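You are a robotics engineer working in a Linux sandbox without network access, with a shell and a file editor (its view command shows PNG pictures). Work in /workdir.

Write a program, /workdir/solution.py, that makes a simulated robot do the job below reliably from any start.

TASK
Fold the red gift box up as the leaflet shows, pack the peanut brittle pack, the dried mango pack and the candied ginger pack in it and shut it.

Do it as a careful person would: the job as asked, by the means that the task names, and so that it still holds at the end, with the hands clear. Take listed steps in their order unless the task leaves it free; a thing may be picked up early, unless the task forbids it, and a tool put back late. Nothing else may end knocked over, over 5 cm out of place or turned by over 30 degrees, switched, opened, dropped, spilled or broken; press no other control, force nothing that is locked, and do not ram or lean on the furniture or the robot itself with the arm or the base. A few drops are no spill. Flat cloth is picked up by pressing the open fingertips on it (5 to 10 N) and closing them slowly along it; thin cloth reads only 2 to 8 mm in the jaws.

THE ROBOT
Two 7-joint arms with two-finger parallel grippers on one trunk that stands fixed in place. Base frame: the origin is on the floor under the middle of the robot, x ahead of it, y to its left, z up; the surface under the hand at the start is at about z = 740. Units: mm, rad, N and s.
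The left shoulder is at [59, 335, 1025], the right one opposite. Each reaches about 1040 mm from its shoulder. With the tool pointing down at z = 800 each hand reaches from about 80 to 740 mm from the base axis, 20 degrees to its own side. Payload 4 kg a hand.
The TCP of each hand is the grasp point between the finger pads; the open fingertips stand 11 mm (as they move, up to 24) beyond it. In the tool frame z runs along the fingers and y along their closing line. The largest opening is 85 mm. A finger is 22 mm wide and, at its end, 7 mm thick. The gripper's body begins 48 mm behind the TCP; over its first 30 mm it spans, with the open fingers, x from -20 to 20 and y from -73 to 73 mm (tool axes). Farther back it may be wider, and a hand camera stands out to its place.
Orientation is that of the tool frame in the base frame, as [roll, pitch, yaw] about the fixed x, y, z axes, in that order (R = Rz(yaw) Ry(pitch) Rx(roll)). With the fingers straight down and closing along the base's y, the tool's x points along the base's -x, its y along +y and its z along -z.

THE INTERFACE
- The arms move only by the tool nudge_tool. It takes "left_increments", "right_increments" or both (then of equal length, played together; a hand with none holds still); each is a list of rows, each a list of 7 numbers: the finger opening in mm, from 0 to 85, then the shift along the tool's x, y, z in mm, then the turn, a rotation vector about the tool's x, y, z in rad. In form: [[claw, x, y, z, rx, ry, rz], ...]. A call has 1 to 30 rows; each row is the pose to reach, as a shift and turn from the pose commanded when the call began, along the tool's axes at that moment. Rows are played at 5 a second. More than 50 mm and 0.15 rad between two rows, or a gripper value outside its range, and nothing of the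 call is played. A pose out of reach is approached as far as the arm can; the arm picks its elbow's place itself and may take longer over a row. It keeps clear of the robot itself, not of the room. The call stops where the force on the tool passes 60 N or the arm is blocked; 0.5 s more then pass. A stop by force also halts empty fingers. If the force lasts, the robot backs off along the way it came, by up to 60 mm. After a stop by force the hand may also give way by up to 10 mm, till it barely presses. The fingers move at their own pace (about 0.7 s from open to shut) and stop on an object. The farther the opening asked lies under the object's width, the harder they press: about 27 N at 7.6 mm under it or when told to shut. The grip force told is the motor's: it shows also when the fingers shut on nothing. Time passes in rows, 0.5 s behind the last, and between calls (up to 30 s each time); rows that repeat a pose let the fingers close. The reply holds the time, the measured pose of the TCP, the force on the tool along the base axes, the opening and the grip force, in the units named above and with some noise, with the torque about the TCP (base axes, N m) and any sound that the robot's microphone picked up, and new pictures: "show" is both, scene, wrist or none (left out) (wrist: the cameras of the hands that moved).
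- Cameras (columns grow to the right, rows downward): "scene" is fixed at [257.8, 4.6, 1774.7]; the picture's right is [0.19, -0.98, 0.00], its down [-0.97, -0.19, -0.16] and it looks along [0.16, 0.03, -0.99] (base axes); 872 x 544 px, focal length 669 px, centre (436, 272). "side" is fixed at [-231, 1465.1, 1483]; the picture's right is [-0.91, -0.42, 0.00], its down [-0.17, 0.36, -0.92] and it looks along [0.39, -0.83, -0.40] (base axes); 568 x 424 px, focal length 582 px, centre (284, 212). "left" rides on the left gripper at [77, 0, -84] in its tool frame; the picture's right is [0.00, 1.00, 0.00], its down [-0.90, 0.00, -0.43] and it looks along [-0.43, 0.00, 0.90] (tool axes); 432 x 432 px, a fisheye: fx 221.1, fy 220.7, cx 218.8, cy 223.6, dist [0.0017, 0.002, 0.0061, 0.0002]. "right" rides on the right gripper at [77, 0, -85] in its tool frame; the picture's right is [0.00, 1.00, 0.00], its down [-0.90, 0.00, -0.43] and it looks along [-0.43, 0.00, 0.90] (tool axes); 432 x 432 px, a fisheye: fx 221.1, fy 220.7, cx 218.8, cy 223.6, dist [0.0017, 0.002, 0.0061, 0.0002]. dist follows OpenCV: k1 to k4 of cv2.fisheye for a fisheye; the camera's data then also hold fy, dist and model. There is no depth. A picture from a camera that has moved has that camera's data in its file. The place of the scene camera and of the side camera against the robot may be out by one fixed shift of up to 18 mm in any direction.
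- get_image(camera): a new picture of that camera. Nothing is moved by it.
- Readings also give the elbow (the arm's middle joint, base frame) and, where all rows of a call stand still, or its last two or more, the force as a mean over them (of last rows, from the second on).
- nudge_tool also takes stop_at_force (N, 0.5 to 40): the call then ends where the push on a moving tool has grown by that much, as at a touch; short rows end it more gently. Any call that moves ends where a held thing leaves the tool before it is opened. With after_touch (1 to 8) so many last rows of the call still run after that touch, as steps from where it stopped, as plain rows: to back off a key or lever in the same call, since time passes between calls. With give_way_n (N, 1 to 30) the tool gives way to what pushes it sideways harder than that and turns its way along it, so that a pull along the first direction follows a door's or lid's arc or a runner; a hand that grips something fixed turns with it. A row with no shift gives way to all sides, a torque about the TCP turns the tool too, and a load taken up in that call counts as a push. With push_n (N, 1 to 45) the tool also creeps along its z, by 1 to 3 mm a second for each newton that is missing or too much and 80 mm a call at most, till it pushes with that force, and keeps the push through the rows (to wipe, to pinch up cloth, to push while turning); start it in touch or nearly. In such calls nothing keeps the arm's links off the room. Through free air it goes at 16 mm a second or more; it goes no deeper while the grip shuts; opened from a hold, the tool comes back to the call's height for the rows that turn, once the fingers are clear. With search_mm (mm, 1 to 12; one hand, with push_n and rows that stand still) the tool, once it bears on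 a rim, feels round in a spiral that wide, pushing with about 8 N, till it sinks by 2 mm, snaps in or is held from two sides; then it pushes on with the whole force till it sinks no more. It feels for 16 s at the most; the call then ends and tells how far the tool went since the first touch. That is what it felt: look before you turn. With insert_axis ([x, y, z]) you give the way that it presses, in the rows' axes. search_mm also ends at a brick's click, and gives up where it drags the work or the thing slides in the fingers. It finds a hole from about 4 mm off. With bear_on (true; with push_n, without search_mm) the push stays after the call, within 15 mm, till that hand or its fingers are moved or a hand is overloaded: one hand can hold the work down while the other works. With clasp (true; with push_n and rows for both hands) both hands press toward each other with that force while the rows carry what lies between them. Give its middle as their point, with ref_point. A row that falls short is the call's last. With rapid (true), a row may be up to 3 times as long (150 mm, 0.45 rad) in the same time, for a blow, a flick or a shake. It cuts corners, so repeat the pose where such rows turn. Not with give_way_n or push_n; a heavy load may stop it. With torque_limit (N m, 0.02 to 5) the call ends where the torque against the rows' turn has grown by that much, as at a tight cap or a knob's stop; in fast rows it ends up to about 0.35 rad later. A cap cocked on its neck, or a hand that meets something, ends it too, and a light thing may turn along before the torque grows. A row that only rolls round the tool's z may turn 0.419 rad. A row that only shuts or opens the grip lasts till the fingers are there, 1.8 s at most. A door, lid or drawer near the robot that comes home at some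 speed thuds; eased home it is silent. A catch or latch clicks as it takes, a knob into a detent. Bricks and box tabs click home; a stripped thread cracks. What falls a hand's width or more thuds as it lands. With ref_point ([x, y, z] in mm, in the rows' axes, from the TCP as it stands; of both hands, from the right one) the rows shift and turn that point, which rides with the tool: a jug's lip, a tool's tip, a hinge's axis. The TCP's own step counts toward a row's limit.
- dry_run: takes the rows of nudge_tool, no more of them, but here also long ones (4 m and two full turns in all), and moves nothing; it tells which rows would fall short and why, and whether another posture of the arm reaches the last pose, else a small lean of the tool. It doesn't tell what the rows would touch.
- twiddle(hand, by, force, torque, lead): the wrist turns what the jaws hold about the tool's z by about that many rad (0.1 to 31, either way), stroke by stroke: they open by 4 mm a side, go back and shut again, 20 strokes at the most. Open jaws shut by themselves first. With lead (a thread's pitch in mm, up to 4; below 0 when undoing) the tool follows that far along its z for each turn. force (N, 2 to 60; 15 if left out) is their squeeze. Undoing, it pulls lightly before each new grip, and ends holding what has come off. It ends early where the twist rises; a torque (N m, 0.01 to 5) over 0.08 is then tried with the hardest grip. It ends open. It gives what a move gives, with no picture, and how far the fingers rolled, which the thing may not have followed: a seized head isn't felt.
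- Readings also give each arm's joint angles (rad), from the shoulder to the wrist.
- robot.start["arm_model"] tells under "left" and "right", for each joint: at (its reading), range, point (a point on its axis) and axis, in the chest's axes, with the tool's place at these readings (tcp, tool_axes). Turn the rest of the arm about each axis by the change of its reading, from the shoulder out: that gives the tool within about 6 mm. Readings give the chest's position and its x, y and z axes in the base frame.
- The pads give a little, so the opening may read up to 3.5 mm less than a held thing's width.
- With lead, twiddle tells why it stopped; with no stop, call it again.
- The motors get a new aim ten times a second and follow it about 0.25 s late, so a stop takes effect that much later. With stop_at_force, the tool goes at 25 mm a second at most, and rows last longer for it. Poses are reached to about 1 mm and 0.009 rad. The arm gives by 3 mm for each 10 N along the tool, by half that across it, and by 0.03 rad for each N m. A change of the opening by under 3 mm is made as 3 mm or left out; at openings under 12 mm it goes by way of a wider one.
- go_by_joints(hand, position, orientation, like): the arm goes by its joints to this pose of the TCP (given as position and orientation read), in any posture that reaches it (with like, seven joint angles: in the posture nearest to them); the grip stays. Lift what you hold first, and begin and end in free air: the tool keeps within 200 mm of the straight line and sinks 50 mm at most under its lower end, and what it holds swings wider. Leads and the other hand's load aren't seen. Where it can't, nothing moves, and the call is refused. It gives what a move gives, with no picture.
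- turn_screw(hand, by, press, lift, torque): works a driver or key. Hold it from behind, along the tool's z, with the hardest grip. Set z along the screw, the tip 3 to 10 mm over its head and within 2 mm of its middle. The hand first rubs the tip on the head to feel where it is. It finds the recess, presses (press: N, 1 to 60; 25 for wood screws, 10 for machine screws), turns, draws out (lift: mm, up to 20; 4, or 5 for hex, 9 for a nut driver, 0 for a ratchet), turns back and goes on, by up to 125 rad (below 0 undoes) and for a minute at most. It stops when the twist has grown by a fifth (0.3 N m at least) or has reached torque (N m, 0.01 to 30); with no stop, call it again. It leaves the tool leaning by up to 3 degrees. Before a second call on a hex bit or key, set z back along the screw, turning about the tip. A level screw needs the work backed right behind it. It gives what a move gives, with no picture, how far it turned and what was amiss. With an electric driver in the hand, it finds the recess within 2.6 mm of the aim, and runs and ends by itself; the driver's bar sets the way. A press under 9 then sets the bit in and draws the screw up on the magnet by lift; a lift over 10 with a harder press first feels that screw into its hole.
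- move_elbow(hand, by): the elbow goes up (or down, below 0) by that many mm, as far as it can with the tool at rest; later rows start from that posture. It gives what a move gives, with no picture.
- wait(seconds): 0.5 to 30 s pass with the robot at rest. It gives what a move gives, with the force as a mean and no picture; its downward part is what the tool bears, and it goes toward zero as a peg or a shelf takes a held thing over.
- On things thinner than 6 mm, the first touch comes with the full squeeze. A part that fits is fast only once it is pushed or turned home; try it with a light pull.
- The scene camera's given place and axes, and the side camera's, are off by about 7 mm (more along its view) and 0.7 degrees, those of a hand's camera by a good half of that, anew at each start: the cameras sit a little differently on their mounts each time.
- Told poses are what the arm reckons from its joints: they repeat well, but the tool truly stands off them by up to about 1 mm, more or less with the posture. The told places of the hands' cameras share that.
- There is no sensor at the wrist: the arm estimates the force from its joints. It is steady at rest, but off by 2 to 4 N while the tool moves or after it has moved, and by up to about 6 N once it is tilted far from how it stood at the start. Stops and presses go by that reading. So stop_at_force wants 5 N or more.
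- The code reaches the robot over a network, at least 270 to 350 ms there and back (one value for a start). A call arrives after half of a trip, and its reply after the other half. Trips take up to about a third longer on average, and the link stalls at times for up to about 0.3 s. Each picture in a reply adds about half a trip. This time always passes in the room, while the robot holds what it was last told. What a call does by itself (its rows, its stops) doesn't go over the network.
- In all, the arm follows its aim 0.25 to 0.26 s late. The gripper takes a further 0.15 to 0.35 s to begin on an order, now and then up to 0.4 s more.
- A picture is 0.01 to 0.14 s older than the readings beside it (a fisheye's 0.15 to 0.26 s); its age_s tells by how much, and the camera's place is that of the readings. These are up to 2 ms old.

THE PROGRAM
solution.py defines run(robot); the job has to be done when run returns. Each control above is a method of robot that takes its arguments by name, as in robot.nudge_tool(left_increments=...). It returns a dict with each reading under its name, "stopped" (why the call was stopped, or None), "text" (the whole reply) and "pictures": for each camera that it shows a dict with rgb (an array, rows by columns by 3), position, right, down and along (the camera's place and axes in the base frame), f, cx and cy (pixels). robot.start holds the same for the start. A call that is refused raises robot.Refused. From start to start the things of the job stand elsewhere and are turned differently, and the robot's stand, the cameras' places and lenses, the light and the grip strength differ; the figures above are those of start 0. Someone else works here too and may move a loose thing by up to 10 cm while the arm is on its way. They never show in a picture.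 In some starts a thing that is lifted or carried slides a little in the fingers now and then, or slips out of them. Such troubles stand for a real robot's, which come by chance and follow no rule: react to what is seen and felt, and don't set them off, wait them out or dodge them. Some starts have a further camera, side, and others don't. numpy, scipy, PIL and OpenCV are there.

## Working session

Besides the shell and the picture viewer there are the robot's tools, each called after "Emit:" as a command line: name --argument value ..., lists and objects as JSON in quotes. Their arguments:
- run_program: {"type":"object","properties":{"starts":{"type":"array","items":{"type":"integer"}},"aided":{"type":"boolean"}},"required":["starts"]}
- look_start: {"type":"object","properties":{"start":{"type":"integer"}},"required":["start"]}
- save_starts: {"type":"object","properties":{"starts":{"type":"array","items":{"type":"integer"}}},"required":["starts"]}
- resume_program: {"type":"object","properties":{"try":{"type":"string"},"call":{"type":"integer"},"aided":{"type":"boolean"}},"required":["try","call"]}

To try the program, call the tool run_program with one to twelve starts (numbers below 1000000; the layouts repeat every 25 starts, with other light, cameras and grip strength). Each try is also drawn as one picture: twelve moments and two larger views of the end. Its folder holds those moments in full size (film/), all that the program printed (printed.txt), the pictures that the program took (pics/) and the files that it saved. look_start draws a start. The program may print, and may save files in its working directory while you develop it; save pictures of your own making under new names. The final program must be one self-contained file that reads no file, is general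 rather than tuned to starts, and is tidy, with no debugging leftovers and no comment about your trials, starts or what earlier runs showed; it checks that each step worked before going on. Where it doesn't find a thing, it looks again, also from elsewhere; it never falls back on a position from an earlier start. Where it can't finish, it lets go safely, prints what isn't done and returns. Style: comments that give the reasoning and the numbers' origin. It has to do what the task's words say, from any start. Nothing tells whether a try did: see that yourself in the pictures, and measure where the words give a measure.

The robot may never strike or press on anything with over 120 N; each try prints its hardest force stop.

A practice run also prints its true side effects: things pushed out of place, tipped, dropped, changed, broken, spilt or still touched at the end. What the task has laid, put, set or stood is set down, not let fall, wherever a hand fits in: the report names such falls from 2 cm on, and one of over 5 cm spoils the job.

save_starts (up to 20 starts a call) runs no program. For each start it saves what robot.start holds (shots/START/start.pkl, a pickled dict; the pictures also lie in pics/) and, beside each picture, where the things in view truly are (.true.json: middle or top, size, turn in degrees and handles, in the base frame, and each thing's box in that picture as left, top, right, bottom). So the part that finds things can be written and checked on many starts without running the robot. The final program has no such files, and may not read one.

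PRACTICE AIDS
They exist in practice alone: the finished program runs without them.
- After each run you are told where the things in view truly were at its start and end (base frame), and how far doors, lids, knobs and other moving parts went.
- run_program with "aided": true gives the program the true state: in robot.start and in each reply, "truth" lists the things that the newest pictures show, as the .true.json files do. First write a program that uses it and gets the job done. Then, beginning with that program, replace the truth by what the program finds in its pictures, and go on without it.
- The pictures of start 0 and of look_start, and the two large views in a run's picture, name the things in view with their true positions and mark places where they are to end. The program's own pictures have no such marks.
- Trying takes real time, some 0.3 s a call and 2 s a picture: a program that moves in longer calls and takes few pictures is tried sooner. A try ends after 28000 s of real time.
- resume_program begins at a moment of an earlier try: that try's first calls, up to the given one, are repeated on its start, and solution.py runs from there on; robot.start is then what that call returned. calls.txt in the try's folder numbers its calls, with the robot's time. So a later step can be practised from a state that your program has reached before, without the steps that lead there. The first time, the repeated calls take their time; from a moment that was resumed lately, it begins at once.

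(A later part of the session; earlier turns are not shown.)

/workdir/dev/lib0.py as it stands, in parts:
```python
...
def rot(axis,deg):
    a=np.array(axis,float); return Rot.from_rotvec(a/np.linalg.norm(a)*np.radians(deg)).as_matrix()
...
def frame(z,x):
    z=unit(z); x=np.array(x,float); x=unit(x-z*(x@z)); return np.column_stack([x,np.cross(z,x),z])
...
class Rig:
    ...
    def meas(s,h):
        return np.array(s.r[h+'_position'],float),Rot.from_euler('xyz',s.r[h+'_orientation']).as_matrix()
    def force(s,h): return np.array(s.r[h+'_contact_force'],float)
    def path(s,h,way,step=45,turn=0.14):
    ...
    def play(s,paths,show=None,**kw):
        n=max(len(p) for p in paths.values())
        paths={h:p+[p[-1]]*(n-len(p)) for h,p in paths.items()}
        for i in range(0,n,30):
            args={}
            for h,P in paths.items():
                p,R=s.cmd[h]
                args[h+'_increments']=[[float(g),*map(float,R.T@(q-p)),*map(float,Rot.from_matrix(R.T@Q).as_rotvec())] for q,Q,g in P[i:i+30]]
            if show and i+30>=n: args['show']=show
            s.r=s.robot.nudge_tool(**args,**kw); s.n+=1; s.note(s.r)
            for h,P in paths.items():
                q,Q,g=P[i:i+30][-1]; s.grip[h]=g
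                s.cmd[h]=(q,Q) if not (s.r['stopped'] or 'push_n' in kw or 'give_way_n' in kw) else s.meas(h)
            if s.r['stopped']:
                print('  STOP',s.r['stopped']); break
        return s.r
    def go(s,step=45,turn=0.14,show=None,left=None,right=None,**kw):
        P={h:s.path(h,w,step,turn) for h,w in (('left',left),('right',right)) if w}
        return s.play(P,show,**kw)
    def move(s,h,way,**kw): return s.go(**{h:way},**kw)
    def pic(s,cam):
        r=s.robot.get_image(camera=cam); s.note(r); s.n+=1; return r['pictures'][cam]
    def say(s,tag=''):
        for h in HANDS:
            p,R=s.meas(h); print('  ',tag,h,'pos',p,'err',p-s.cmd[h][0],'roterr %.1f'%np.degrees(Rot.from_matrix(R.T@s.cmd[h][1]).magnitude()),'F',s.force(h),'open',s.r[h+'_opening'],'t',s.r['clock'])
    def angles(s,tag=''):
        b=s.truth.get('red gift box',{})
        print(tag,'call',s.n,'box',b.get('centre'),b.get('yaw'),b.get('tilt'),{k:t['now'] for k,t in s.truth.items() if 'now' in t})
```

View /workdir/scratch/m.png

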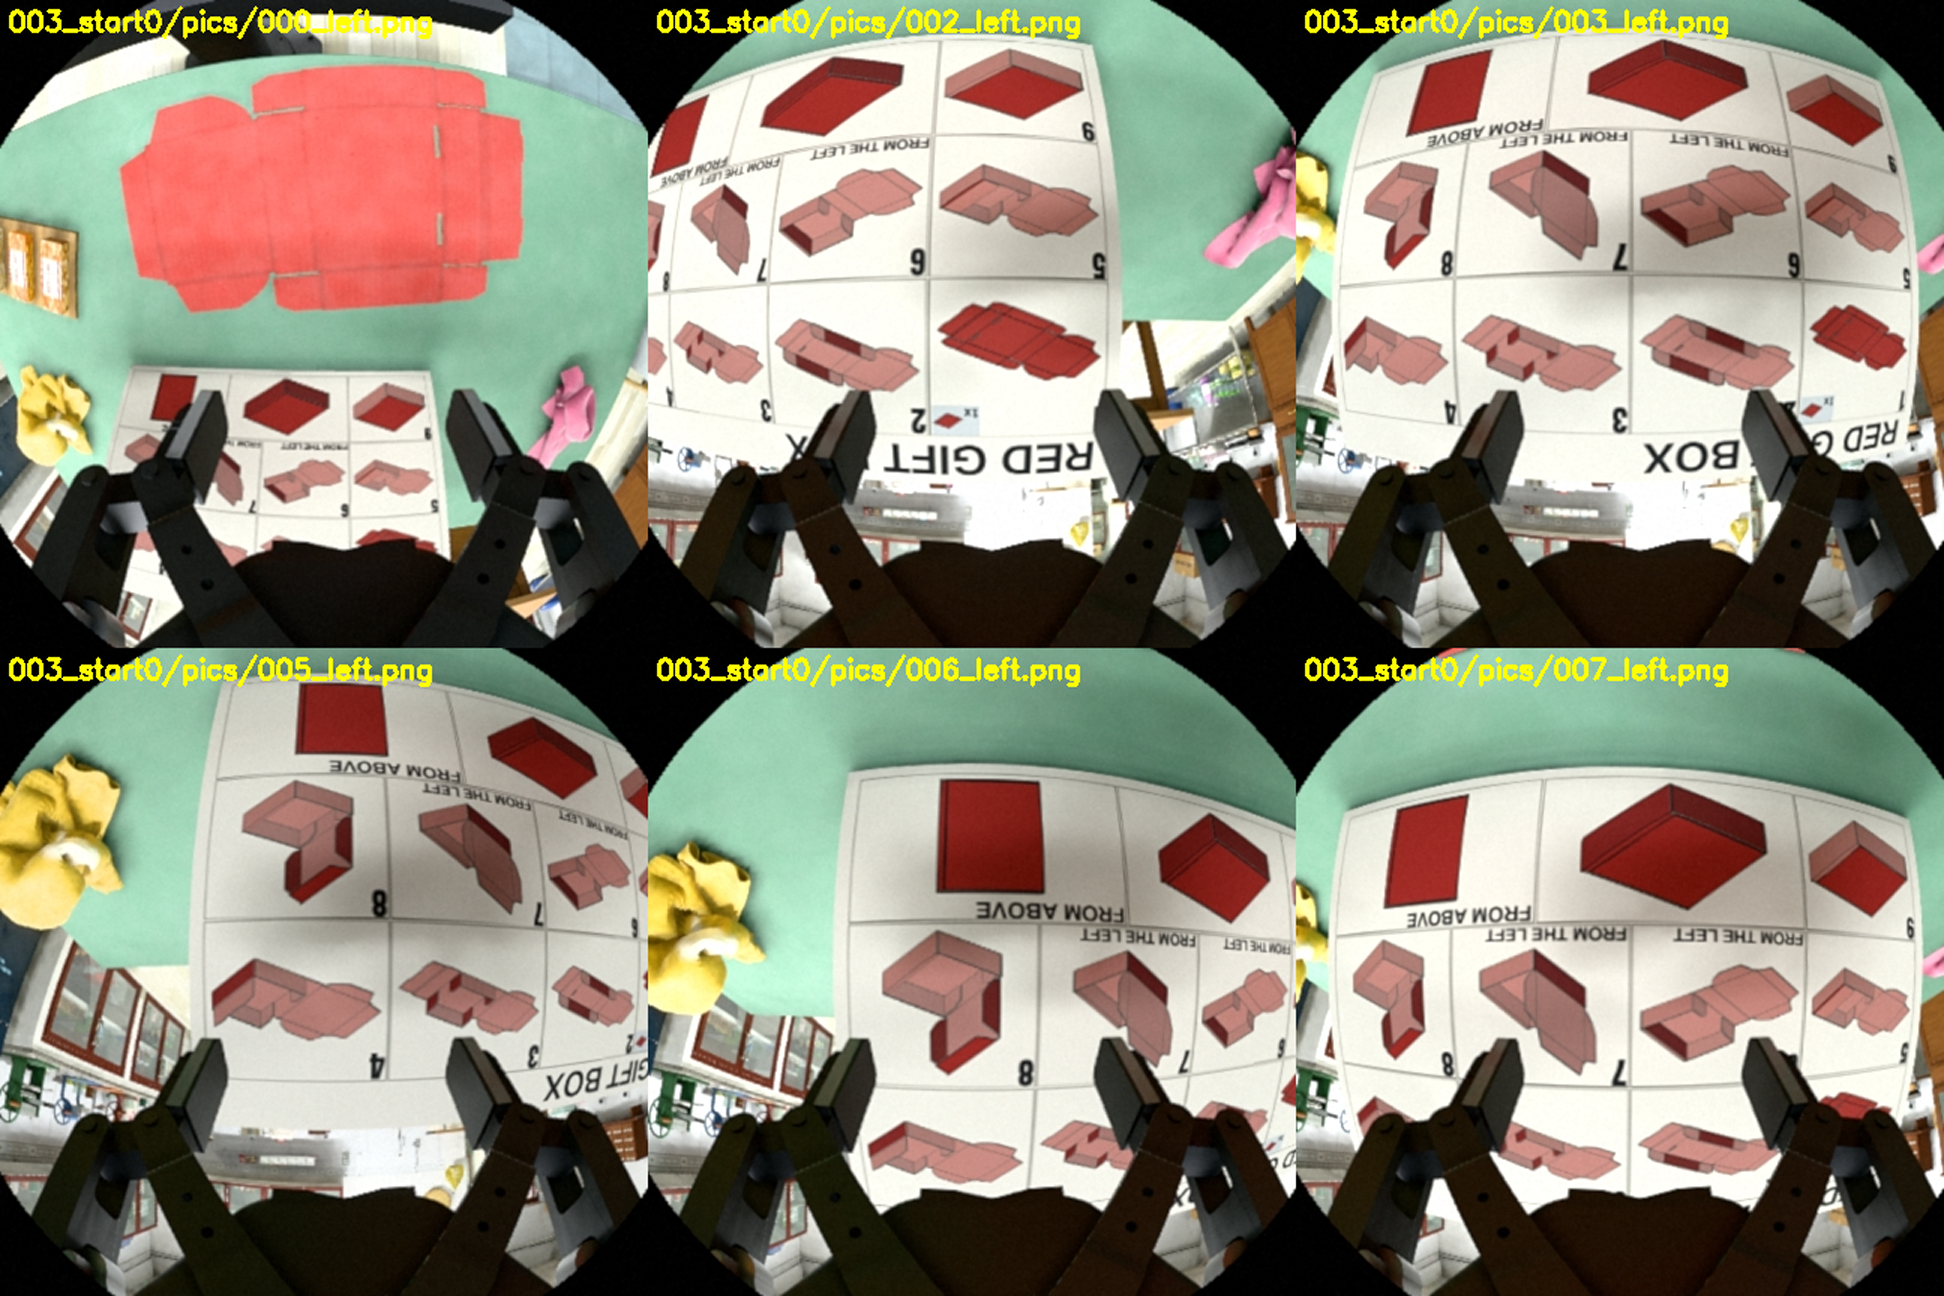

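```bash
cd /workdir; cat > scratch/cam.py <<'EOF'
import numpy as np, cv2, json
def load(f):
    c=json.load(open(f[:-4]+'.json')); c['rgb']=cv2.imread(f)[:,:,::-1].copy()
    for k in ('position','right','down','along'): c[k]=np.array(c[k],float)
    return c
def project(c,P):
    d=np.asarray(P,float)-c['position']
    x,y,z=d@c['right'],d@c['down'],d@c['along']
    if c.get('model')=='fisheye':
        r=np.hypot(x,y)+1e-9; t=np.arctan2(r,z); k=c['dist']
        td=t*(1+k[0]*t**2+k[1]*t**4+k[2]*t**6+k[3]*t**8)
        return np.stack([c['cx']+c['f']*td*x/r,c['cy']+c['fy']*td*y/r],-1)
    return np.stack([c['cx']+c['f']*x/z,c['cy']+c['f']*y/z],-1)
def rect(c,o,ex,ey,us,vs):
    U,V=np.meshgrid(us,vs); P=o+U[...,None]*ex+V[...,None]*ey
    uv=project(c,P).astype(np.float32)
    return cv2.remap(c['rgb'],uv[...,0],uv[...,1],cv2.INTER_CUBIC)
EOF
python3 - <<'EOF'
import sys; sys.path.insert(0,'scratch')
from cam import *
a=np.radians(-175.2); ex=np.array([np.cos(a),np.sin(a),0]); ey=np.array([-np.sin(a),np.cos(a),0])
o=np.array([404,297,742.5]); S=3.5
us=np.arange(-195,320,1/S); vs=np.arange(-160,160,1/S)
ims=[rect(load(f'runs/003_start0/pics/{n}_left.png'),o,ey,ex,us,vs) for n in ('010','012','013','014')]
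out=ims[0].copy()
for im,u0 in zip(ims[1:],(-30,60,170)):
    out[:,us>u0]=im[:,us>u0]
out=out[:,:,::-1].copy()
g=out[:,:,1].astype(float); 
out=np.clip((out.astype(float)-30)*1.3,0,255).astype(np.uint8)
for u in range(-180,320,20):
    x=int((u-us[0])*S); cv2.line(out,(x,0),(x,15),(0,0,0),1); cv2.putText(out,str(u),(x-15,30),0,0.45,(0,0,0),1)
    for v in range(-140,160,20): cv2.circle(out,(x,int((v-vs[0])*S)),1,(255,0,0),-1)
for v in range(-140,160,20):
    y=int((v-vs[0])*S); cv2.putText(out,str(v),(0,y+4),0,0.45,(0,0,0),1)
cv2.imwrite('scratch/m.png',out)
EOF
```

```text
(no output)
```

View /workdir/scratch/m.png

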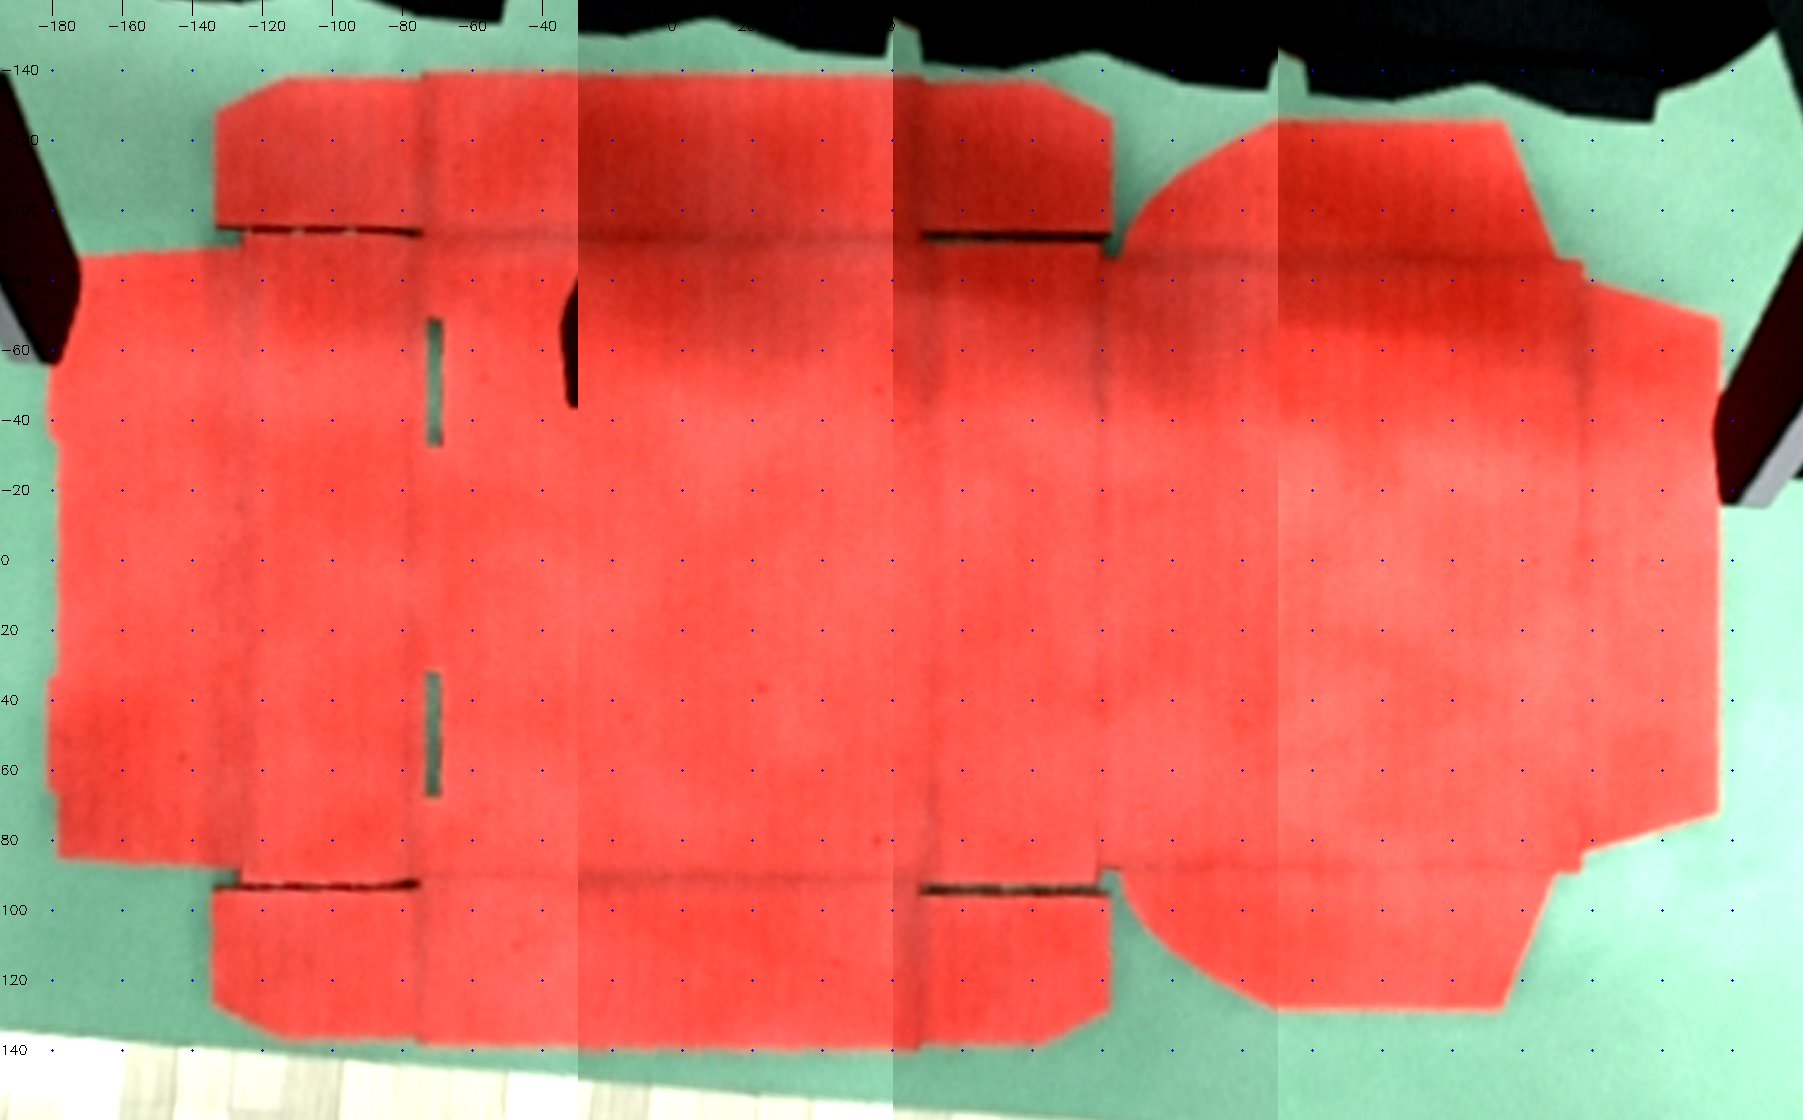

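```bash
cd /workdir; python3 - <<'EOF'
import json,glob,numpy as np,collections
D=collections.defaultdict(list)
for s in range(25):
    T={}
    for f in glob.glob(f'shots/{s}/pics/*.true.json'):
        for t in json.load(open(f))['things']: T[t['name']]=t
    b=T['red gift box']; a=np.radians(b['yaw']); R=np.array([[np.cos(a),np.sin(a)],[-np.sin(a),np.cos(a)]])
    for n,t in T.items():
        for k in ('pivot','centre','handles','top'):
            if k in t and n.startswith('red gift box '):
                p=np.array(t[k]).ravel()[:2]; D[n[13:],k].append(R@(p-b['centre'][:2]))
for k in sorted(D): print(k,np.round(np.mean(D[k],0),1),len(D[k]))
EOF
cd dev; cat >> lib0.py <<'EOF'
class Box:
    def __init__(s,g):
        b=g.truth['red gift box']; s.o=np.array([*b['centre'][:2],740.]); s.R=rot([0,0,1],b['yaw'])
    def P(s,x,y,z): return s.o+s.R@np.array([x,y,z],float)
    def tool(s,p,z,x,g=0,off=(0,0,24)):
        R=s.R@frame(z,x); return (s.P(*p)-R@np.array(off,float),R,g)
    def loc(s,g,h,off=(0,0,24)):
        p,R=g.meas(h); return s.R.T@(p+R@np.array(off,float)-s.o)
    def F(s,g,h): return s.R.T@g.force(h)
EOF
cat > e2.py <<'EOF'
def run(robot):
    g=Rig(robot); B=Box(g)
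    D=[0,0,-1]
    # touch the table and the card
    for y,x in ((-20,-165),(-20,-50)):
        g.go(left=[B.tool((x,y,60),D,[1,0,0]),B.tool((x,y,10),D,[1,0,0])]+[B.tool((x,y,10),D,[1,0,0])]*3)
        print('before',B.loc(g,'left'),B.F(g,'left'))
        g.go(left=[B.tool((x,y,-8),D,[1,0,0])],step=1,stop_at_force=6)
        print(g.r['text'][:200].replace('\n',' | '))
        print('touch',B.loc(g,'left'),B.F(g,'left'))
        g.r=robot.wait(seconds=0.5); print('touch',B.loc(g,'left'),B.F(g,'left'))
        g.go(left=[B.tool((x,y,60),D,[1,0,0])])
    # left to the near edge, closing line along box x
    X=[0,-1,0]
    g.go(left=[B.tool((155,-20,80),D,X)],right=[B.tool((-20,40,150),[0,-0.5,-0.866],[0,1,0]),B.tool((-20,40,20),[0,-0.5,-0.866],[0,1,0])])
    g.say()
    g.go(right=[B.tool((-20,40,10),[0,-0.5,-0.866],[0,1,0])]*5,push_n=10,bear_on=True)
    print(g.r['text'][:400].replace('\n',' | '))
    print('hold',B.loc(g,'right'),B.F(g,'right'))
    g.go(left=[B.tool((150,-20,0.5),D,X)]*3,show='both'); g.say()
    for x in (147,146,145,144.5):
        g.go(left=[B.tool((x,-20,0.5),D,X)]*3); print('push',x,B.loc(g,'left'),B.F(g,'left'),B.F(g,'right'))
    def arc(a,r): return B.tool((91.5+7+r*np.cos(np.radians(a)),-20,0.5+r*np.sin(np.radians(a))),D,X)
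    def look(tag):
        g.pic('side'); g.angles(tag); print('    ',B.loc(g,'left'),B.F(g,'left'),B.F(g,'right'))
    g.go(left=[arc(a,46) for a in range(3,22,3)]); look('21')
    g.go(left=[arc(a,46) for a in range(24,46,3)]); look('45')
    g.go(left=[arc(a,44) for a in range(50,91,5)]); look('90')
    for top in (90,110,130,150):
        g.go(left=[arc(a,40) for a in range(60,top+1,5)]); look('top %d'%top)
        g.go(left=[arc(a,40) for a in range(top,89,-5)]+[B.tool((165,-20,40),D,X)]); look('back')
        g.r=robot.wait(seconds=5); look('later')
EOF
cat lib0.py e2.py > ../solution.py
```

```text
('back wall', 'centre') [ 0.2 98.2] 25
('back wall', 'pivot') [-0.1 74.1] 25
('front wall', 'centre') [  0.  -98.3] 24
('front wall', 'pivot') [ -0.1 -74.1] 24
('inner wall', 'centre') [-1.000e-01 -1.525e+02] 8
('inner wall', 'handles') [ 1.000e-01 -1.681e+02] 8
('inner wall', 'pivot') [ 1.000e-01 -1.291e+02] 8
('inside', 'top') [0.1 1.8] 25
('left back ear', 'centre') [-115.5   97.7] 20
('left back ear', 'handles') [-105.7  118.3] 20
('left back ear', 'pivot') [-116.    70.8] 20
('left front ear', 'centre') [-115.7  -99.8] 13
('left front ear', 'handles') [-106.1 -122.6] 13
('left front ear', 'pivot') [-116.1  -70.6] 13
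('left lid wing', 'centre') [-105.1  194.2] 15
('left lid wing', 'handles') [-119.   205.4] 15
('left lid wing', 'pivot') [-86.9 191.3] 15
('left side', 'centre') [-115.7    0.2] 21
('left side', 'pivot') [-91.5   0.2] 21
('lid', 'centre') [  0.4 191.3] 20
('lid', 'pivot') [  0.2 122.2] 20
('lid flap', 'centre') [  0.5 279.7] 12
('lid flap', 'handles') [  0.5 292.2] 12
('lid flap', 'pivot') [  0.5 260.1] 12
('right back ear', 'centre') [115.4  97.6] 18
('right back ear', 'handles') [111.3 118.1] 18
('right back ear', 'pivot') [116.2  70.6] 18
('right front ear', 'centre') [ 115.3 -100.1] 12
('right front ear', 'handles') [ 110.9 -122.8] 12
('right front ear', 'pivot') [116.1 -71. ] 12
('right lid wing', 'centre') [105.3 194.2] 10
('right lid wing', 'handles') [119.1 205.2] 10
('right lid wing', 'pivot') [ 87.1 191.3] 10
('right side', 'centre') [115.7  -0.2] 18
('right side', 'pivot') [91.4 -0. ] 18
('wall top', 'centre') [   0.  -125.7] 16
('wall top', 'pivot') [-1.000e-01 -1.221e+02] 16
```

Emit:
run_program --starts '[0]' --aided true

```text
start 0: the program ran to its end; ended at 94 s after 45 calls; force stops 0; side effects: none; picture: runs/004_start0/film.png
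truly, at the start (base frame, mm): red gift box middle [404.0, 297.0, 741.0], turned -175.0 degrees; peanut brittle pack middle [481.0, -138.0, 758.0], turned 163.0 degrees; red gift box inside top [404.0, 295.0, 743.0], turned -175.0 degrees; dried mango pack middle [459.0, -213.0, 758.0], turned 163.0 degrees; candied ginger pack middle [436.0, -288.0, 758.0], turned 163.0 degrees; red gift box left back ear middle [527.0, 209.0, 741.0], turned to 0.0 degrees (shut 90.0, open 0.0); red gift box left side middle [519.0, 306.0, 741.0], turned to 0.0 degrees (shut 90.0, open 0.0); sweets board middle [459.0, -213.0, 744.0], turned 163.0 degrees; red gift box back wall middle [412.0, 199.0, 741.0], turned to -0.0 degrees (shut 90.0, open 0.0); red gift box left lid wing middle [524.0, 112.0, 741.0], turned to 0.0 degrees (shut 90.0, open 0.0); gift box leaflet middle [726.0, 165.0, 873.0], turned -91.0 degrees; red gift box lid middle [419.0, 106.0, 741.0], turned to -0.0 degrees (shut 90.0, open 0.0); red gift box left front ear middle [511.0, 406.0, 741.0], turned to -0.0 degrees (shut 90.0, open 0.0); red gift box front wall middle [396.0, 395.0, 741.0], turned to -0.0 degrees (shut 90.0, open 0.0); red gift box lid flap middle [426.0, 18.0, 741.0], turned to 0.0 degrees (shut 90.0, open 0.0); red gift box right back ear middle [297.0, 191.0, 741.0], turned to 0.0 degrees (shut 90.0, open 0.0)
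truly, at the end (base frame, mm): red gift box middle [404.0, 297.0, 742.0], turned -175.0 degrees; peanut brittle pack middle [481.0, -138.0, 758.0], turned 163.0 degrees; red gift box inside top [404.0, 295.0, 743.0], turned -175.0 degrees; dried mango pack middle [459.0, -213.0, 758.0], turned 163.0 degrees; candied ginger pack middle [436.0, -288.0, 758.0], turned 163.0 degrees; red gift box back wall middle [412.0, 199.0, 742.0], turned to -0.0 degrees (shut 90.0, open 0.0); red gift box right side middle [289.0, 288.0, 741.0], turned to -0.0 degrees (shut 90.0, open 0.0); red gift box right front ear middle [281.0, 388.0, 742.0], turned to 0.0 degrees (shut 90.0, open 0.0); red gift box left back ear middle [527.0, 209.0, 742.0], turned to 0.0 degrees (shut 90.0, open 0.0); red gift box left side middle [519.0, 306.0, 742.0], turned to 0.0 degrees (shut 90.0, open 0.0); red gift box right back ear middle [297.0, 191.0, 742.0], turned to 0.0 degrees (shut 90.0, open 0.0); red gift box lid middle [419.0, 106.0, 741.0], turned to -0.0 degrees (shut 90.0, open 0.0); red gift box left lid wing middle [524.0, 112.0, 741.0], turned to 0.0 degrees (shut 90.0, open 0.0); red gift box front wall middle [396.0, 395.0, 742.0], turned to 0.0 degrees (shut 90.0, open 0.0); red gift box right lid wing middle [314.0, 95.0, 741.0], turned to 0.0 degrees (shut 90.0, open 0.0); red gift box left front ear middle [511.0, 406.0, 742.0], turned to 0.0 degrees (shut 90.0, open 0.0)
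truly, parts that move: red gift box left back ear turns from 90 (shut) to 0 (open) degrees: 0 at the start, 0 to 0 on the way, 0 at the end; red gift box left side turns from 90 (shut) to 0 (open) degrees: 0 at the start, 0 to 0 on the way, 0 at the end; red gift box back wall turns from 90 (shut) to 0 (open) degrees: -0 at the start, -0 to -0 on the way, -0 at the end; red gift box left lid wing turns from 90 (shut) to 0 (open) degrees: 0 at the start, 0 to 0 on the way, 0 at the end; red gift box lid turns from 90 (shut) to 0 (open) degrees: -0 at the start, -0 to -0 on the way, -0 at the end; red gift box left front ear turns from 90 (shut) to 0 (open) degrees: -0 at the start, -0 to -0 on the way, 0 at the end; red gift box front wall turns from 90 (shut) to 0 (open) degrees: -0 at the start, -0 to -0 on the way, 0 at the end; red gift box lid flap turns from 90 (shut) to 0 (open) degrees: 0 at the start, 0 to 0 on the way, 0 at the end
'wall top': -0.0, 'inner wall': -0.0, 'right side': -0.0, 'right front ear': 0.0, 'right lid wing': 0.0}
     [161.2 -18.5 114.8] [0.4 0.6 0.4] [-0.6  1.3 -1.5]
top 130 call 31 box [404.0, 297.0, 742.0] -175.0 0 {'left back ear': 0.0, 'left side': 0.0, 'back wall': -0.0, 'left lid wing': 0.0, 'lid': -0.0, 'left front ear': 0.0, 'front wall': 0.0, 'lid flap': 0.0, 'right back ear': 0.0, 'wall top': -0.0, 'inner wall': -0.0, 'right side': -0.0, 'right front ear': 0.0, 'right lid wing': 0.0}
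     [ 69.2 -23.9 105.6] [1.5 1.9 0.3] [ 0.6  0.6 -2. ]
back call 33 box [404.0, 297.0, 742.0] -175.0 0 {'left back ear': 0.0, 'left side': 0.0, 'back wall': -0.0, 'left lid wing': 0.0, 'lid': -0.0, 'left front ear': 0.0, 'front wall': 0.0, 'lid flap': 0.0, 'right back ear': 0.0, 'wall top': -0.0, 'inner wall': -0.0, 'right side': -0.0, 'right front ear': 0.0, 'right lid wing': 0.0}
     [161.3 -18.8 115.2] [-3.4 -2.5 -0.8] [ 0.7  0.8 -1.4]
later call 34 box [404.0, 297.0, 742.0] -175.0 0 {'left back ear': 0.0, 'left side': 0.0, 'back wall': -0.0, 'left lid wing': 0.0, 'lid': -0.0, 'left front ear': 0.0, 'front wall': 0.0, 'lid flap': 0.0, 'right back ear': 0.0, 'wall top': -0.0, 'inner wall': -0.0, 'right side': -0.0, 'right front ear': 0.0, 'right lid wing': 0.0}
     [161.1 -18.5 115.1] [-2.5 -1.  -0.8] [ 0.8  0.7 -1.3]
top 150 call 36 box [404.0, 297.0, 742.0] -175.0 0 {'left back ear': 0.0, 'left side': 0.0, 'back wall': -0.0, 'left lid wing': 0.0, 'lid': -0.0, 'left front ear': 0.0, 'front wall': 0.0, 'lid flap': 0.0, 'right back ear': 0.0, 'wall top': -0.0, 'inner wall': -0.0, 'right side': -0.0, 'right front ear': 0.0, 'right lid wing': 0.0}
     [ 60.5 -25.   95. ] [-0.3 -0.9  0.4] [ 0.9  1.1 -1. ]
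back call 38 box [404.0, 297.0, 742.0] -175.0 0 {'left back ear': 0.0, 'left side': 0.0, 'back wall': -0.0, 'left lid wing': 0.0, 'lid': -0.0, 'left front ear': 0.0, 'front wall': 0.0, 'lid flap': 0.0, 'right back ear': 0.0, 'wall top': -0.0, 'inner wall': -0.0, 'right side': -0.0, 'right front ear': 0.0, 'right lid wing': 0.0}
     [161.  -18.9 115.2] [-3.9 -0.2 -1.6] [ 0.4  0.7 -1.4]
later call 39 box [404.0, 297.0, 742.0] -175.0 0 {'left back ear': 0.0, 'left side': 0.0, 'back wall': -0.0, 'left lid wing': 0.0, 'lid': -0.0, 'left front ear': 0.0, 'front wall': 0.0, 'lid flap': 0.0, 'right back ear': 0.0, 'wall top': -0.0, 'inner wall': -0.0, 'right side': -0.0, 'right front ear': 0.0, 'right lid wing': 0.0}
     [160.8 -18.6 115.1] [-3.3  0.4 -1.3] [ 0.3  0.5 -1.3]
```

```bash
cd /workdir; cut -c1-330 runs/004_start0/printed.txt | grep -v "call [0-9]" | head -40
```

```text
before [-165.4  -19.9    9.9] [-1.3  0.  -2.2]
  STOP stopped in row 13 (left hand): the force on the tool changed by as much as was asked; the commanded pose now lies on the row's line, as far along as the tool got
clock: 6.4 | left_position: [566.0, 330.7, 764.2] | left_orientation: [3.14, 0.002, -3.052] | left_contact_force: [1.3, 2.1, 0.4] | left_wrist_torque: [-0.13, 0.12, 0.08] | left_opening: 0.0 | left_grasp_force: 2
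touch [-164.4  -19.5    0.2] [-1.5 -2.   0.4]
touch [-164.6  -19.4    0.2] [-1.8 -1.8 -0.3]
before [-50.3 -20.6   9.5] [-1.4 -0.4  1. ]
  STOP stopped in row 12 (left hand): the force on the tool changed by as much as was asked; the commanded pose now lies on the row's line, as far along as the tool got
clock: 14.8 | left_position: [452.2, 322.0, 766.9] | left_orientation: [3.14, -0.002, -3.059] | left_contact_force: [1.2, 1.4, -0.2] | left_wrist_torque: [-0.21, 0.04, 0.11] | left_opening: 0.0 | left_grasp_force
touch [-50.1 -20.7   2.9] [-1.3 -1.3 -0.2]
touch [-50.2 -20.8   3. ] [-1.1 -1.3 -0.5]
    left pos [255.  304.3 843.3] err [ 7.2  0.9 -0.7] roterr 3.3 F [ 1.4  1.9 -1.3] open 0.0 t 21.0
    right pos [435.9 217.  919.3] err [  7.4 -29.9 138.5] roterr 7.7 F [ 1.2 -2.3 -0.9] open 0.0 t 21.0
clock: 22.8 | left_position: [255.1, 304.4, 843.3] | left_orientation: [3.141, 0.003, 1.718] | left_contact_force: [1.3, 2.0, -1.4] | left_mean force: [1.32, 1.98, -1.39] | left_wrist_torque: [-0.18, 0.13, 0.02] | left_opening: 0.0 | left_grasp_force: 22.3 | left_joint angles: [-0.892, 0.817, -1.625, 2.532, 1.044, 0.998, 3.061] 
hold [-26.3  62.7 130.8] [-2.5  1.5 -0.6]
    left pos [256.4 303.4 839.3] err [ 3.6 -0.5 74.8] roterr 3.4 F [-0.4  0.9  2.3] open 0.0 t 23.9
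    right pos [435.7 230.9 883. ] err [-0.2  5.3 -9. ] roterr 0.1 F [ 1.9  0.1 -1.1] open 0.0 t 23.9
push 147 [143.4 -19.5  75.3] [-0.1 -1.4 -0.4] [-0.4  0.8 -1.1]
push 146 [142.6 -19.5  75.3] [-0.2 -1.3 -1.3] [-0.8  1.1 -1.1]
push 145 [141.7 -19.5  75.4] [-0.5 -0.6 -0.2] [-0.7  1.1 -0.8]
push 144.5 [140.6 -19.6  75. ] [-0.8 -1.7 -1. ] [-0.7  1.  -1.5]
     [137.3 -19.8  91.9] [ 1.1 -2.1 -2. ] [-0.8  1.1 -1.7]
     [127.1 -20.5 107.4] [ 0.2 -1.  -0.9] [-0.6  0.9 -1.8]
     [ 94.7 -22.1 118.9] [ 0.7 -0.3 -2.1] [-0.7  1.  -1.6]
     [ 94.8 -22.8 114.3] [ 1.  -0.5 -0.2] [-0.6  0.9 -1.7]
     [160.5 -18.9 115.3] [ 0.2 -0.6 -1.5] [-1.   1.1 -1.1]
     [161.1 -18.7 114.9] [ 0.6  0.3 -1.2] [-1.   1.2 -1.2]
     [ 81.5 -23.  112.4] [ 1.  -0.7 -2.5] [-1.1  0.8 -1.2]
     [161.3 -18.9 114.9] [0.5 0.1 0.4] [-0.4  1.4 -1.2]
     [161.2 -18.5 114.8] [0.4 0.6 0.4] [-0.6  1.3 -1.5]
     [ 69.2 -23.9 105.6] [1.5 1.9 0.3] [ 0.6  0.6 -2. ]
     [161.3 -18.8 115.2] [-3.4 -2.5 -0.8] [ 0.7  0.8 -1.4]
     [161.1 -18.5 115.1] [-2.5 -1.  -0.8] [ 0.8  0.7 -1.3]
     [ 60.5 -25.   95. ] [-0.3 -0.9  0.4] [ 0.9  1.1 -1. ]
     [161.  -18.9 115.2] [-3.9 -0.2 -1.6] [ 0.4  0.7 -1.4]
     [160.8 -18.6 115.1] [-3.3  0.4 -1.3] [ 0.3  0.5 -1.3]
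```

```bash
cd /workdir/dev; python3 - <<'EOF'
s=open('lib0.py').read()
s=s.replace("""            if s.r['stopped']:
""","""            head=s.r['text'].split('clock:')[0].strip(); tail=s.r['text'].split('chest axes')[-1].split('\\n',1)[1:]
            extra=[l for l in s.r['text'].split('\\n') if not l.startswith(('clock','left_','right_','chest','left joints','right joints','stopped'))]
            if extra: print('  TEXT',' | '.join(extra)[:400])
            for h in paths:
                p,R=s.meas(h)
                if np.linalg.norm(p-s.cmd[h][0])>6 and not s.r['stopped']: print('  SHORT',h,p-s.cmd[h][0],np.round(s.r[h+'_joint angles'],2).tolist())
            if s.r['stopped']:
""")
s=s.replace("    def pic(s,cam):","""    def dry(s,step=45,turn=0.14,**ways):
        args={}; P={h:s.path(h,w,step,turn) for h,w in ways.items()}; n=max(map(len,P.values()))
        for h in P:
            p,R=s.cmd[h]
            args[h+'_increments']=[[float(g),*map(float,R.T@(q-p)),*map(float,Rot.from_matrix(R.T@Q).as_rotvec())] for q,Q,g in P[h]+[P[h][-1]]*(n-len(P[h]))]
        r=s.robot.dry_run(**args); s.n+=1; return r
    def pic(s,cam):""")
s=s.replace("{k:t['now'] for k,t in s.truth.items() if 'now' in t})","{k:t['now'] for k,t in s.truth.items() if abs(t.get('now',0))>0.4})")
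open('lib0.py','w').write(s)
EOF
cat > e2.py <<'EOF'
def run(robot):
    g=Rig(robot); B=Box(g)
    D=[0,0,-1]; X=[1,0,0]
    g.go(left=[B.tool((-155,-20,120),D,X),B.tool((-155,-20,20),D,X)])
    for tilt in (0,20,35,50):
        Z=[0,-np.sin(np.radians(tilt)),-np.cos(np.radians(tilt))]
        r=g.dry(right=[B.tool((-20,240,150),Z,X),B.tool((-20,240,5),Z,X),B.tool((-20,-20,5),Z,X)],step=25,turn=1)
        print(tilt,r if tilt==0 else r['text'])
    Z=[0,-0.64,-0.77]
    g.go(right=[B.tool((-10,100,150),Z,X),B.tool((-10,50,12),Z,X)])
    g.say()
    g.go(right=[B.tool((-10,50,10),Z,X)]*5,push_n=12,bear_on=True)
    print('hold',B.loc(g,'right'),B.F(g,'right'))
    g.go(left=[B.tool((-155,-20,0.7),D,X)]*3,show='both'); g.say()
    for x in (152,151,150,149,148.5):
        g.go(left=[B.tool((-x,-20,0.7),D,X)]*3); print('push',x,B.loc(g,'left'),B.F(g,'left'),B.F(g,'right'))
    def arc(a,r): return B.tool((-(91.5+11+r*np.cos(np.radians(a))),-20,0.7+r*np.sin(np.radians(a))),D,X)
    def look(tag):
        g.pic('left'); g.angles(tag); print('    ',B.loc(g,'left'),B.F(g,'left'),B.F(g,'right'))
    g.go(left=[arc(a,46) for a in range(3,22,3)]); look('21')
    g.go(left=[arc(a,46) for a in range(24,46,3)]); look('45')
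    g.go(left=[arc(a,44) for a in range(50,91,5)]); look('90')
    for top in (90,110,130,150):
        g.go(left=[arc(a,40) for a in range(60,top+1,5)]); look('top %d'%top)
        g.go(left=[arc(a,40) for a in range(top,89,-5)]+[B.tool((-165,-20,40),D,X)]); look('back')
    g.r=robot.wait(seconds=15); look('later')
EOF
cat lib0.py e2.py > ../solution.py
```

```text
(no output)
```

Emit:
run_program --starts '[0]' --aided true

```text
start 0: the program ran to its end; ended at 72 s after 37 calls; force stops 0; side effects: gift box is still touched; picture: runs/005_start0/film.png
truly, at the start (base frame, mm): red gift box middle [404.0, 297.0, 741.0], turned -175.0 degrees; peanut brittle pack middle [481.0, -138.0, 758.0], turned 163.0 degrees; red gift box inside top [404.0, 295.0, 743.0], turned -175.0 degrees; dried mango pack middle [459.0, -213.0, 758.0], turned 163.0 degrees; candied ginger pack middle [436.0, -288.0, 758.0], turned 163.0 degrees; red gift box left back ear middle [527.0, 209.0, 741.0], turned to 0.0 degrees (shut 90.0, open 0.0); red gift box left side middle [519.0, 306.0, 741.0], turned to 0.0 degrees (shut 90.0, open 0.0); sweets board middle [459.0, -213.0, 744.0], turned 163.0 degrees; red gift box back wall middle [412.0, 199.0, 741.0], turned to -0.0 degrees (shut 90.0, open 0.0); red gift box left lid wing middle [524.0, 112.0, 741.0], turned to 0.0 degrees (shut 90.0, open 0.0); gift box leaflet middle [726.0, 165.0, 873.0], turned -91.0 degrees; red gift box lid middle [419.0, 106.0, 741.0], turned to -0.0 degrees (shut 90.0, open 0.0); red gift box left front ear middle [511.0, 406.0, 741.0], turned to -0.0 degrees (shut 90.0, open 0.0); red gift box front wall middle [396.0, 395.0, 741.0], turned to -0.0 degrees (shut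 90.0, open 0.0); red gift box lid flap middle [426.0, 18.0, 741.0], turned to 0.0 degrees (shut 90.0, open 0.0); red gift box right back ear middle [297.0, 191.0, 741.0], turned to 0.0 degrees (shut 90.0, open 0.0)
truly, at the end (base frame, mm): red gift box middle [405.0, 305.0, 741.0], turned -175.0 degrees; peanut brittle pack middle [481.0, -138.0, 758.0], turned 163.0 degrees; red gift box inside top [405.0, 303.0, 743.0], turned -175.0 degrees; dried mango pack middle [459.0, -213.0, 758.0], turned 163.0 degrees; candied ginger pack middle [436.0, -288.0, 758.0], turned 163.0 degrees; red gift box back wall middle [413.0, 207.0, 741.0], turned to 0.0 degrees (shut 90.0, open 0.0); red gift box left side middle [520.0, 315.0, 742.0], turned to 1.0 degrees (shut 90.0, open 0.0); red gift box left back ear middle [528.0, 218.0, 742.0], turned to 0.0 degrees (shut 90.0, open 0.0); red gift box left front ear middle [511.0, 414.0, 742.0], turned to -0.0 degrees (shut 90.0, open 0.0); red gift box right back ear middle [298.0, 198.0, 742.0], turned to 0.0 degrees (shut 90.0, open 0.0); red gift box lid middle [421.0, 115.0, 741.0], turned to -0.0 degrees (shut 90.0, open 0.0); red gift box right side middle [290.0, 295.0, 742.0], turned to 0.0 degrees (shut 90.0, open 0.0); red gift box front wall middle [396.0, 403.0, 742.0], turned to -0.0 degrees (shut 90.0, open 0.0); red gift box left lid wing middle [526.0, 120.0, 742.0], turned to 0.0 degrees (shut 90.0, open 0.0); red gift box right lid wing middle [316.0, 103.0, 742.0], turned to 0.0 degrees (shut 90.0, open 0.0); red gift box wall top middle [394.0, 430.0, 742.0], turned to -0.0 degrees (shut 90.0, open 0.0)
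truly, parts that move: red gift box left back ear turns from 90 (shut) to 0 (open) degrees: 0 at the start, 0 to 0 on the way, 0 at the end; red gift box left side turns from 90 (shut) to 0 (open) degrees: 0 at the start, 0 to 1 on the way, 1 at the end; red gift box back wall turns from 90 (shut) to 0 (open) degrees: -0 at the start, -0 to -0 on the way, 0 at the end; red gift box left lid wing turns from 90 (shut) to 0 (open) degrees: 0 at the start, 0 to 0 on the way, 0 at the end; red gift box lid turns from 90 (shut) to 0 (open) degrees: -0 at the start, -0 to -0 on the way, -0 at the end; red gift box left front ear turns from 90 (shut) to 0 (open) degrees: -0 at the start, -0 to -0 on the way, -0 at the end; red gift box front wall turns from 90 (shut) to 0 (open) degrees: -0 at the start, -0 to -0 on the way, -0 at the end; red gift box lid flap turns from 90 (shut) to 0 (open) degrees: 0 at the start, 0 to 0 on the way, 0 at the end
: [-0.08, 1.0, 0.0], 'pivot': [313.0, 290.0, 741.0], 'now': 0.0, 'shut_open': [90.0, 0.0]}], 'pictures': {}}
20 every row is in reach
35 every row is in reach
50 every row is in reach
    left pos [555.9 330.1 783.9] err [-0.8 -0.3 -0.1] roterr 0.3 F [ 0.7  0.  -1.1] open 0.0 t 6.8
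    right pos [419.2 233.8 770.9] err [-0.5  1.   0.4] roterr 0.2 F [0.2 0.  1. ] open 0.0 t 6.8
hold [-11.   41.5   5.4] [-0.3  4.1 10.3]
    left pos [556.4 329.9 764.5] err [-0.3 -0.5 -0.2] roterr 0.3 F [ 1.8  1.1 -0.7] open 0.0 t 10.3
    right pos [419.9 242.1 763.6] err [ 0.1  0.8 -0.2] roterr 0.0 F [ 0.8 -4.5 10.6] open 0.0 t 10.3
push 152 [-152.3  -20.3    0.7] [-1.4 -0.4 -0.2] [-0.3  4.1 10.5]
push 151 [-152.3  -20.4    0.9] [-2.9 -1.3  0.8] [ 0.1  4.5 12.1]
push 150 [-152.3  -20.5    0.7] [-3.5 -0.9  1.6] [ 0.3  4.4 12.2]
push 149 [-151.6  -20.9    1.5] [-4.9 -0.8  0.1] [-0.   4.5 12.4]
push 148.5 [-151.4  -20.8    1.5] [-5.2 -1.3  0.1] [ 0.2  4.2 12.5]
21 call 15 box [404.0, 303.0, 741.0] -175.0 0 {'left side': 1.0}
     [-145.2  -19.7   17.2] [ 0.6 -0.3 -3.5] [ 0.4  3.8 12.2]
45 call 17 box [404.0, 303.0, 741.0] -175.0 0 {'left side': 1.0}
     [-135.   -19.9   33. ] [-1.5 -0.5 -2.2] [ 0.2  3.5 12. ]
90 call 19 box [404.0, 304.0, 741.0] -175.0 0 {'left side': 1.0}
     [-102.4  -19.4   44.9] [-1.5 -0.3 -1.8] [ 0.3  4.8 13.5]
top 90 call 21 box [404.0, 304.0, 741.0] -175.0 0 {'left side': 1.0}
     [-102.6  -20.2   41.2] [-2.5  0.1  0.5] [-0.3  3.8 11.6]
back call 23 box [404.0, 304.0, 741.0] -175.0 0 {'left side': 1.0}
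     [-165.5  -19.9   39.5] [ 0.6  0.  -0.9] [-0.1  3.4 11.6]
top 110 call 25 box [404.0, 304.0, 741.0] -175.0 0 {'left side': 1.0}
     [-88.9 -19.8  37.9] [-2.3  0.4 -1.4] [ 0.1  3.1 13. ]
back call 27 box [404.0, 304.0, 741.0] -175.0 0 {'left side': 1.0}
     [-164.9  -20.4   39. ] [ 0.3 -0.7 -0.2] [ 0.4  3.1 13. ]
top 130 call 29 box [404.0, 304.0, 741.0] -175.0 0 {'left side': 1.0}
     [-76.3 -20.3  31. ] [-1.6  0.2  2.7] [-0.2  2.8 12.8]
back call 31 box [404.0, 304.0, 741.0] -175.0 0 {'left side': 1.0}
     [-164.6  -19.8   39.4] [ 0.  -0.8  0.8] [-0.1  2.3 12.4]
top 150 call 33 box [405.0, 305.0, 741.0] -175.0 0 {'left side': 1.0}
     [-67.5 -19.4  20.3] [-2.1  0.1 -0.4] [ 0.   2.8 13. ]
back call 35 box [405.0, 305.0, 741.0] -175.0 0 {'left side': 1.0}
     [-164.4  -19.2   39.9] [-1.1  0.4  0. ] [-0.1  2.5 12.6]
later call 36 box [405.0, 305.0, 741.0] -175.0 0 {'left side': 1.0}
     [-165.   -19.8   40.4] [-0.9 -1.  -1.2] [-1.   2.3 12.4]
```

```bash
cd /workdir; cut -c1-700 $(ls -d runs/* | tail -1)/printed.txt
```

```text
0 {'stopped': None, 'text': 'right hand would fall short: row 27 (row 27: joint 4 at its end (1 is at the shoulder); short by 10.0 mm and 0.0 rad; no clear posture reaches the last pose from here; it does with the tool turned by [0.262, 0.017, 0.0] rad about the base axes)', 'right hand would fall short': 'row 27 (row 27: joint 4 at its end (1 is at the shoulder); short by 10.0 mm and 0.0 rad; no clear posture reaches the last pose from here; it does with the tool turned by [0.262, 0.017, 0.0] rad about the base axes)', 'truth': [{'name': 'red gift box', 'centre': [404.0, 297.0, 741.0], 'size': [183.0, 148.0, 3.0], 'yaw': -175.0, 'tilt': 0, 'foot_top_z': [740.0, 743.0]}, {'name': 'peanut bri
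20 every row is in reach
35 every row is in reach
50 every row is in reach
    left pos [555.9 330.1 783.9] err [-0.8 -0.3 -0.1] roterr 0.3 F [ 0.7  0.  -1.1] open 0.0 t 6.8
    right pos [419.2 233.8 770.9] err [-0.5  1.   0.4] roterr 0.2 F [0.2 0.  1. ] open 0.0 t 6.8
hold [-11.   41.5   5.4] [-0.3  4.1 10.3]
    left pos [556.4 329.9 764.5] err [-0.3 -0.5 -0.2] roterr 0.3 F [ 1.8  1.1 -0.7] open 0.0 t 10.3
    right pos [419.9 242.1 763.6] err [ 0.1  0.8 -0.2] roterr 0.0 F [ 0.8 -4.5 10.6] open 0.0 t 10.3
push 152 [-152.3  -20.3    0.7] [-1.4 -0.4 -0.2] [-0.3  4.1 10.5]
push 151 [-152.3  -20.4    0.9] [-2.9 -1.3  0.8] [ 0.1  4.5 12.1]
push 150 [-152.3  -20.5    0.7] [-3.5 -0.9  1.6] [ 0.3  4.4 12.2]
push 149 [-151.6  -20.9    1.5] [-4.9 -0.8  0.1] [-0.   4.5 12.4]
push 148.5 [-151.4  -20.8    1.5] [-5.2 -1.3  0.1] [ 0.2  4.2 12.5]
21 call 15 box [404.0, 303.0, 741.0] -175.0 0 {'left side': 1.0}
     [-145.2  -19.7   17.2] [ 0.6 -0.3 -3.5] [ 0.4  3.8 12.2]
45 call 17 box [404.0, 303.0, 741.0] -175.0 0 {'left side': 1.0}
     [-135.   -19.9   33. ] [-1.5 -0.5 -2.2] [ 0.2  3.5 12. ]
90 call 19 box [404.0, 304.0, 741.0] -175.0 0 {'left side': 1.0}
     [-102.4  -19.4   44.9] [-1.5 -0.3 -1.8] [ 0.3  4.8 13.5]
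top 90 call 21 box [404.0, 304.0, 741.0] -175.0 0 {'left side': 1.0}
     [-102.6  -20.2   41.2] [-2.5  0.1  0.5] [-0.3  3.8 11.6]
back call 23 box [404.0, 304.0, 741.0] -175.0 0 {'left side': 1.0}
     [-165.5  -19.9   39.5] [ 0.6  0.  -0.9] [-0.1  3.4 11.6]
top 110 call 25 box [404.0, 304.0, 741.0] -175.0 0 {'left side': 1.0}
     [-88.9 -19.8  37.9] [-2.3  0.4 -1.4] [ 0.1  3.1 13. ]
back call 27 box [404.0, 304.0, 741.0] -175.0 0 {'left side': 1.0}
     [-164.9  -20.4   39. ] [ 0.3 -0.7 -0.2] [ 0.4  3.1 13. ]
top 130 call 29 box [404.0, 304.0, 741.0] -175.0 0 {'left side': 1.0}
     [-76.3 -20.3  31. ] [-1.6  0.2  2.7] [-0.2  2.8 12.8]
back call 31 box [404.0, 304.0, 741.0] -175.0 0 {'left side': 1.0}
     [-164.6  -19.8   39.4] [ 0.  -0.8  0.8] [-0.1  2.3 12.4]
top 150 call 33 box [405.0, 305.0, 741.0] -175.0 0 {'left side': 1.0}
     [-67.5 -19.4  20.3] [-2.1  0.1 -0.4] [ 0.   2.8 13. ]
back call 35 box [405.0, 305.0, 741.0] -175.0 0 {'left side': 1.0}
     [-164.4  -19.2   39.9] [-1.1  0.4  0. ] [-0.1  2.5 12.6]
later call 36 box [405.0, 305.0, 741.0] -175.0 0 {'left side': 1.0}
     [-165.   -19.8   40.4] [-0.9 -1.  -1.2] [-1.   2.3 12.4]
```

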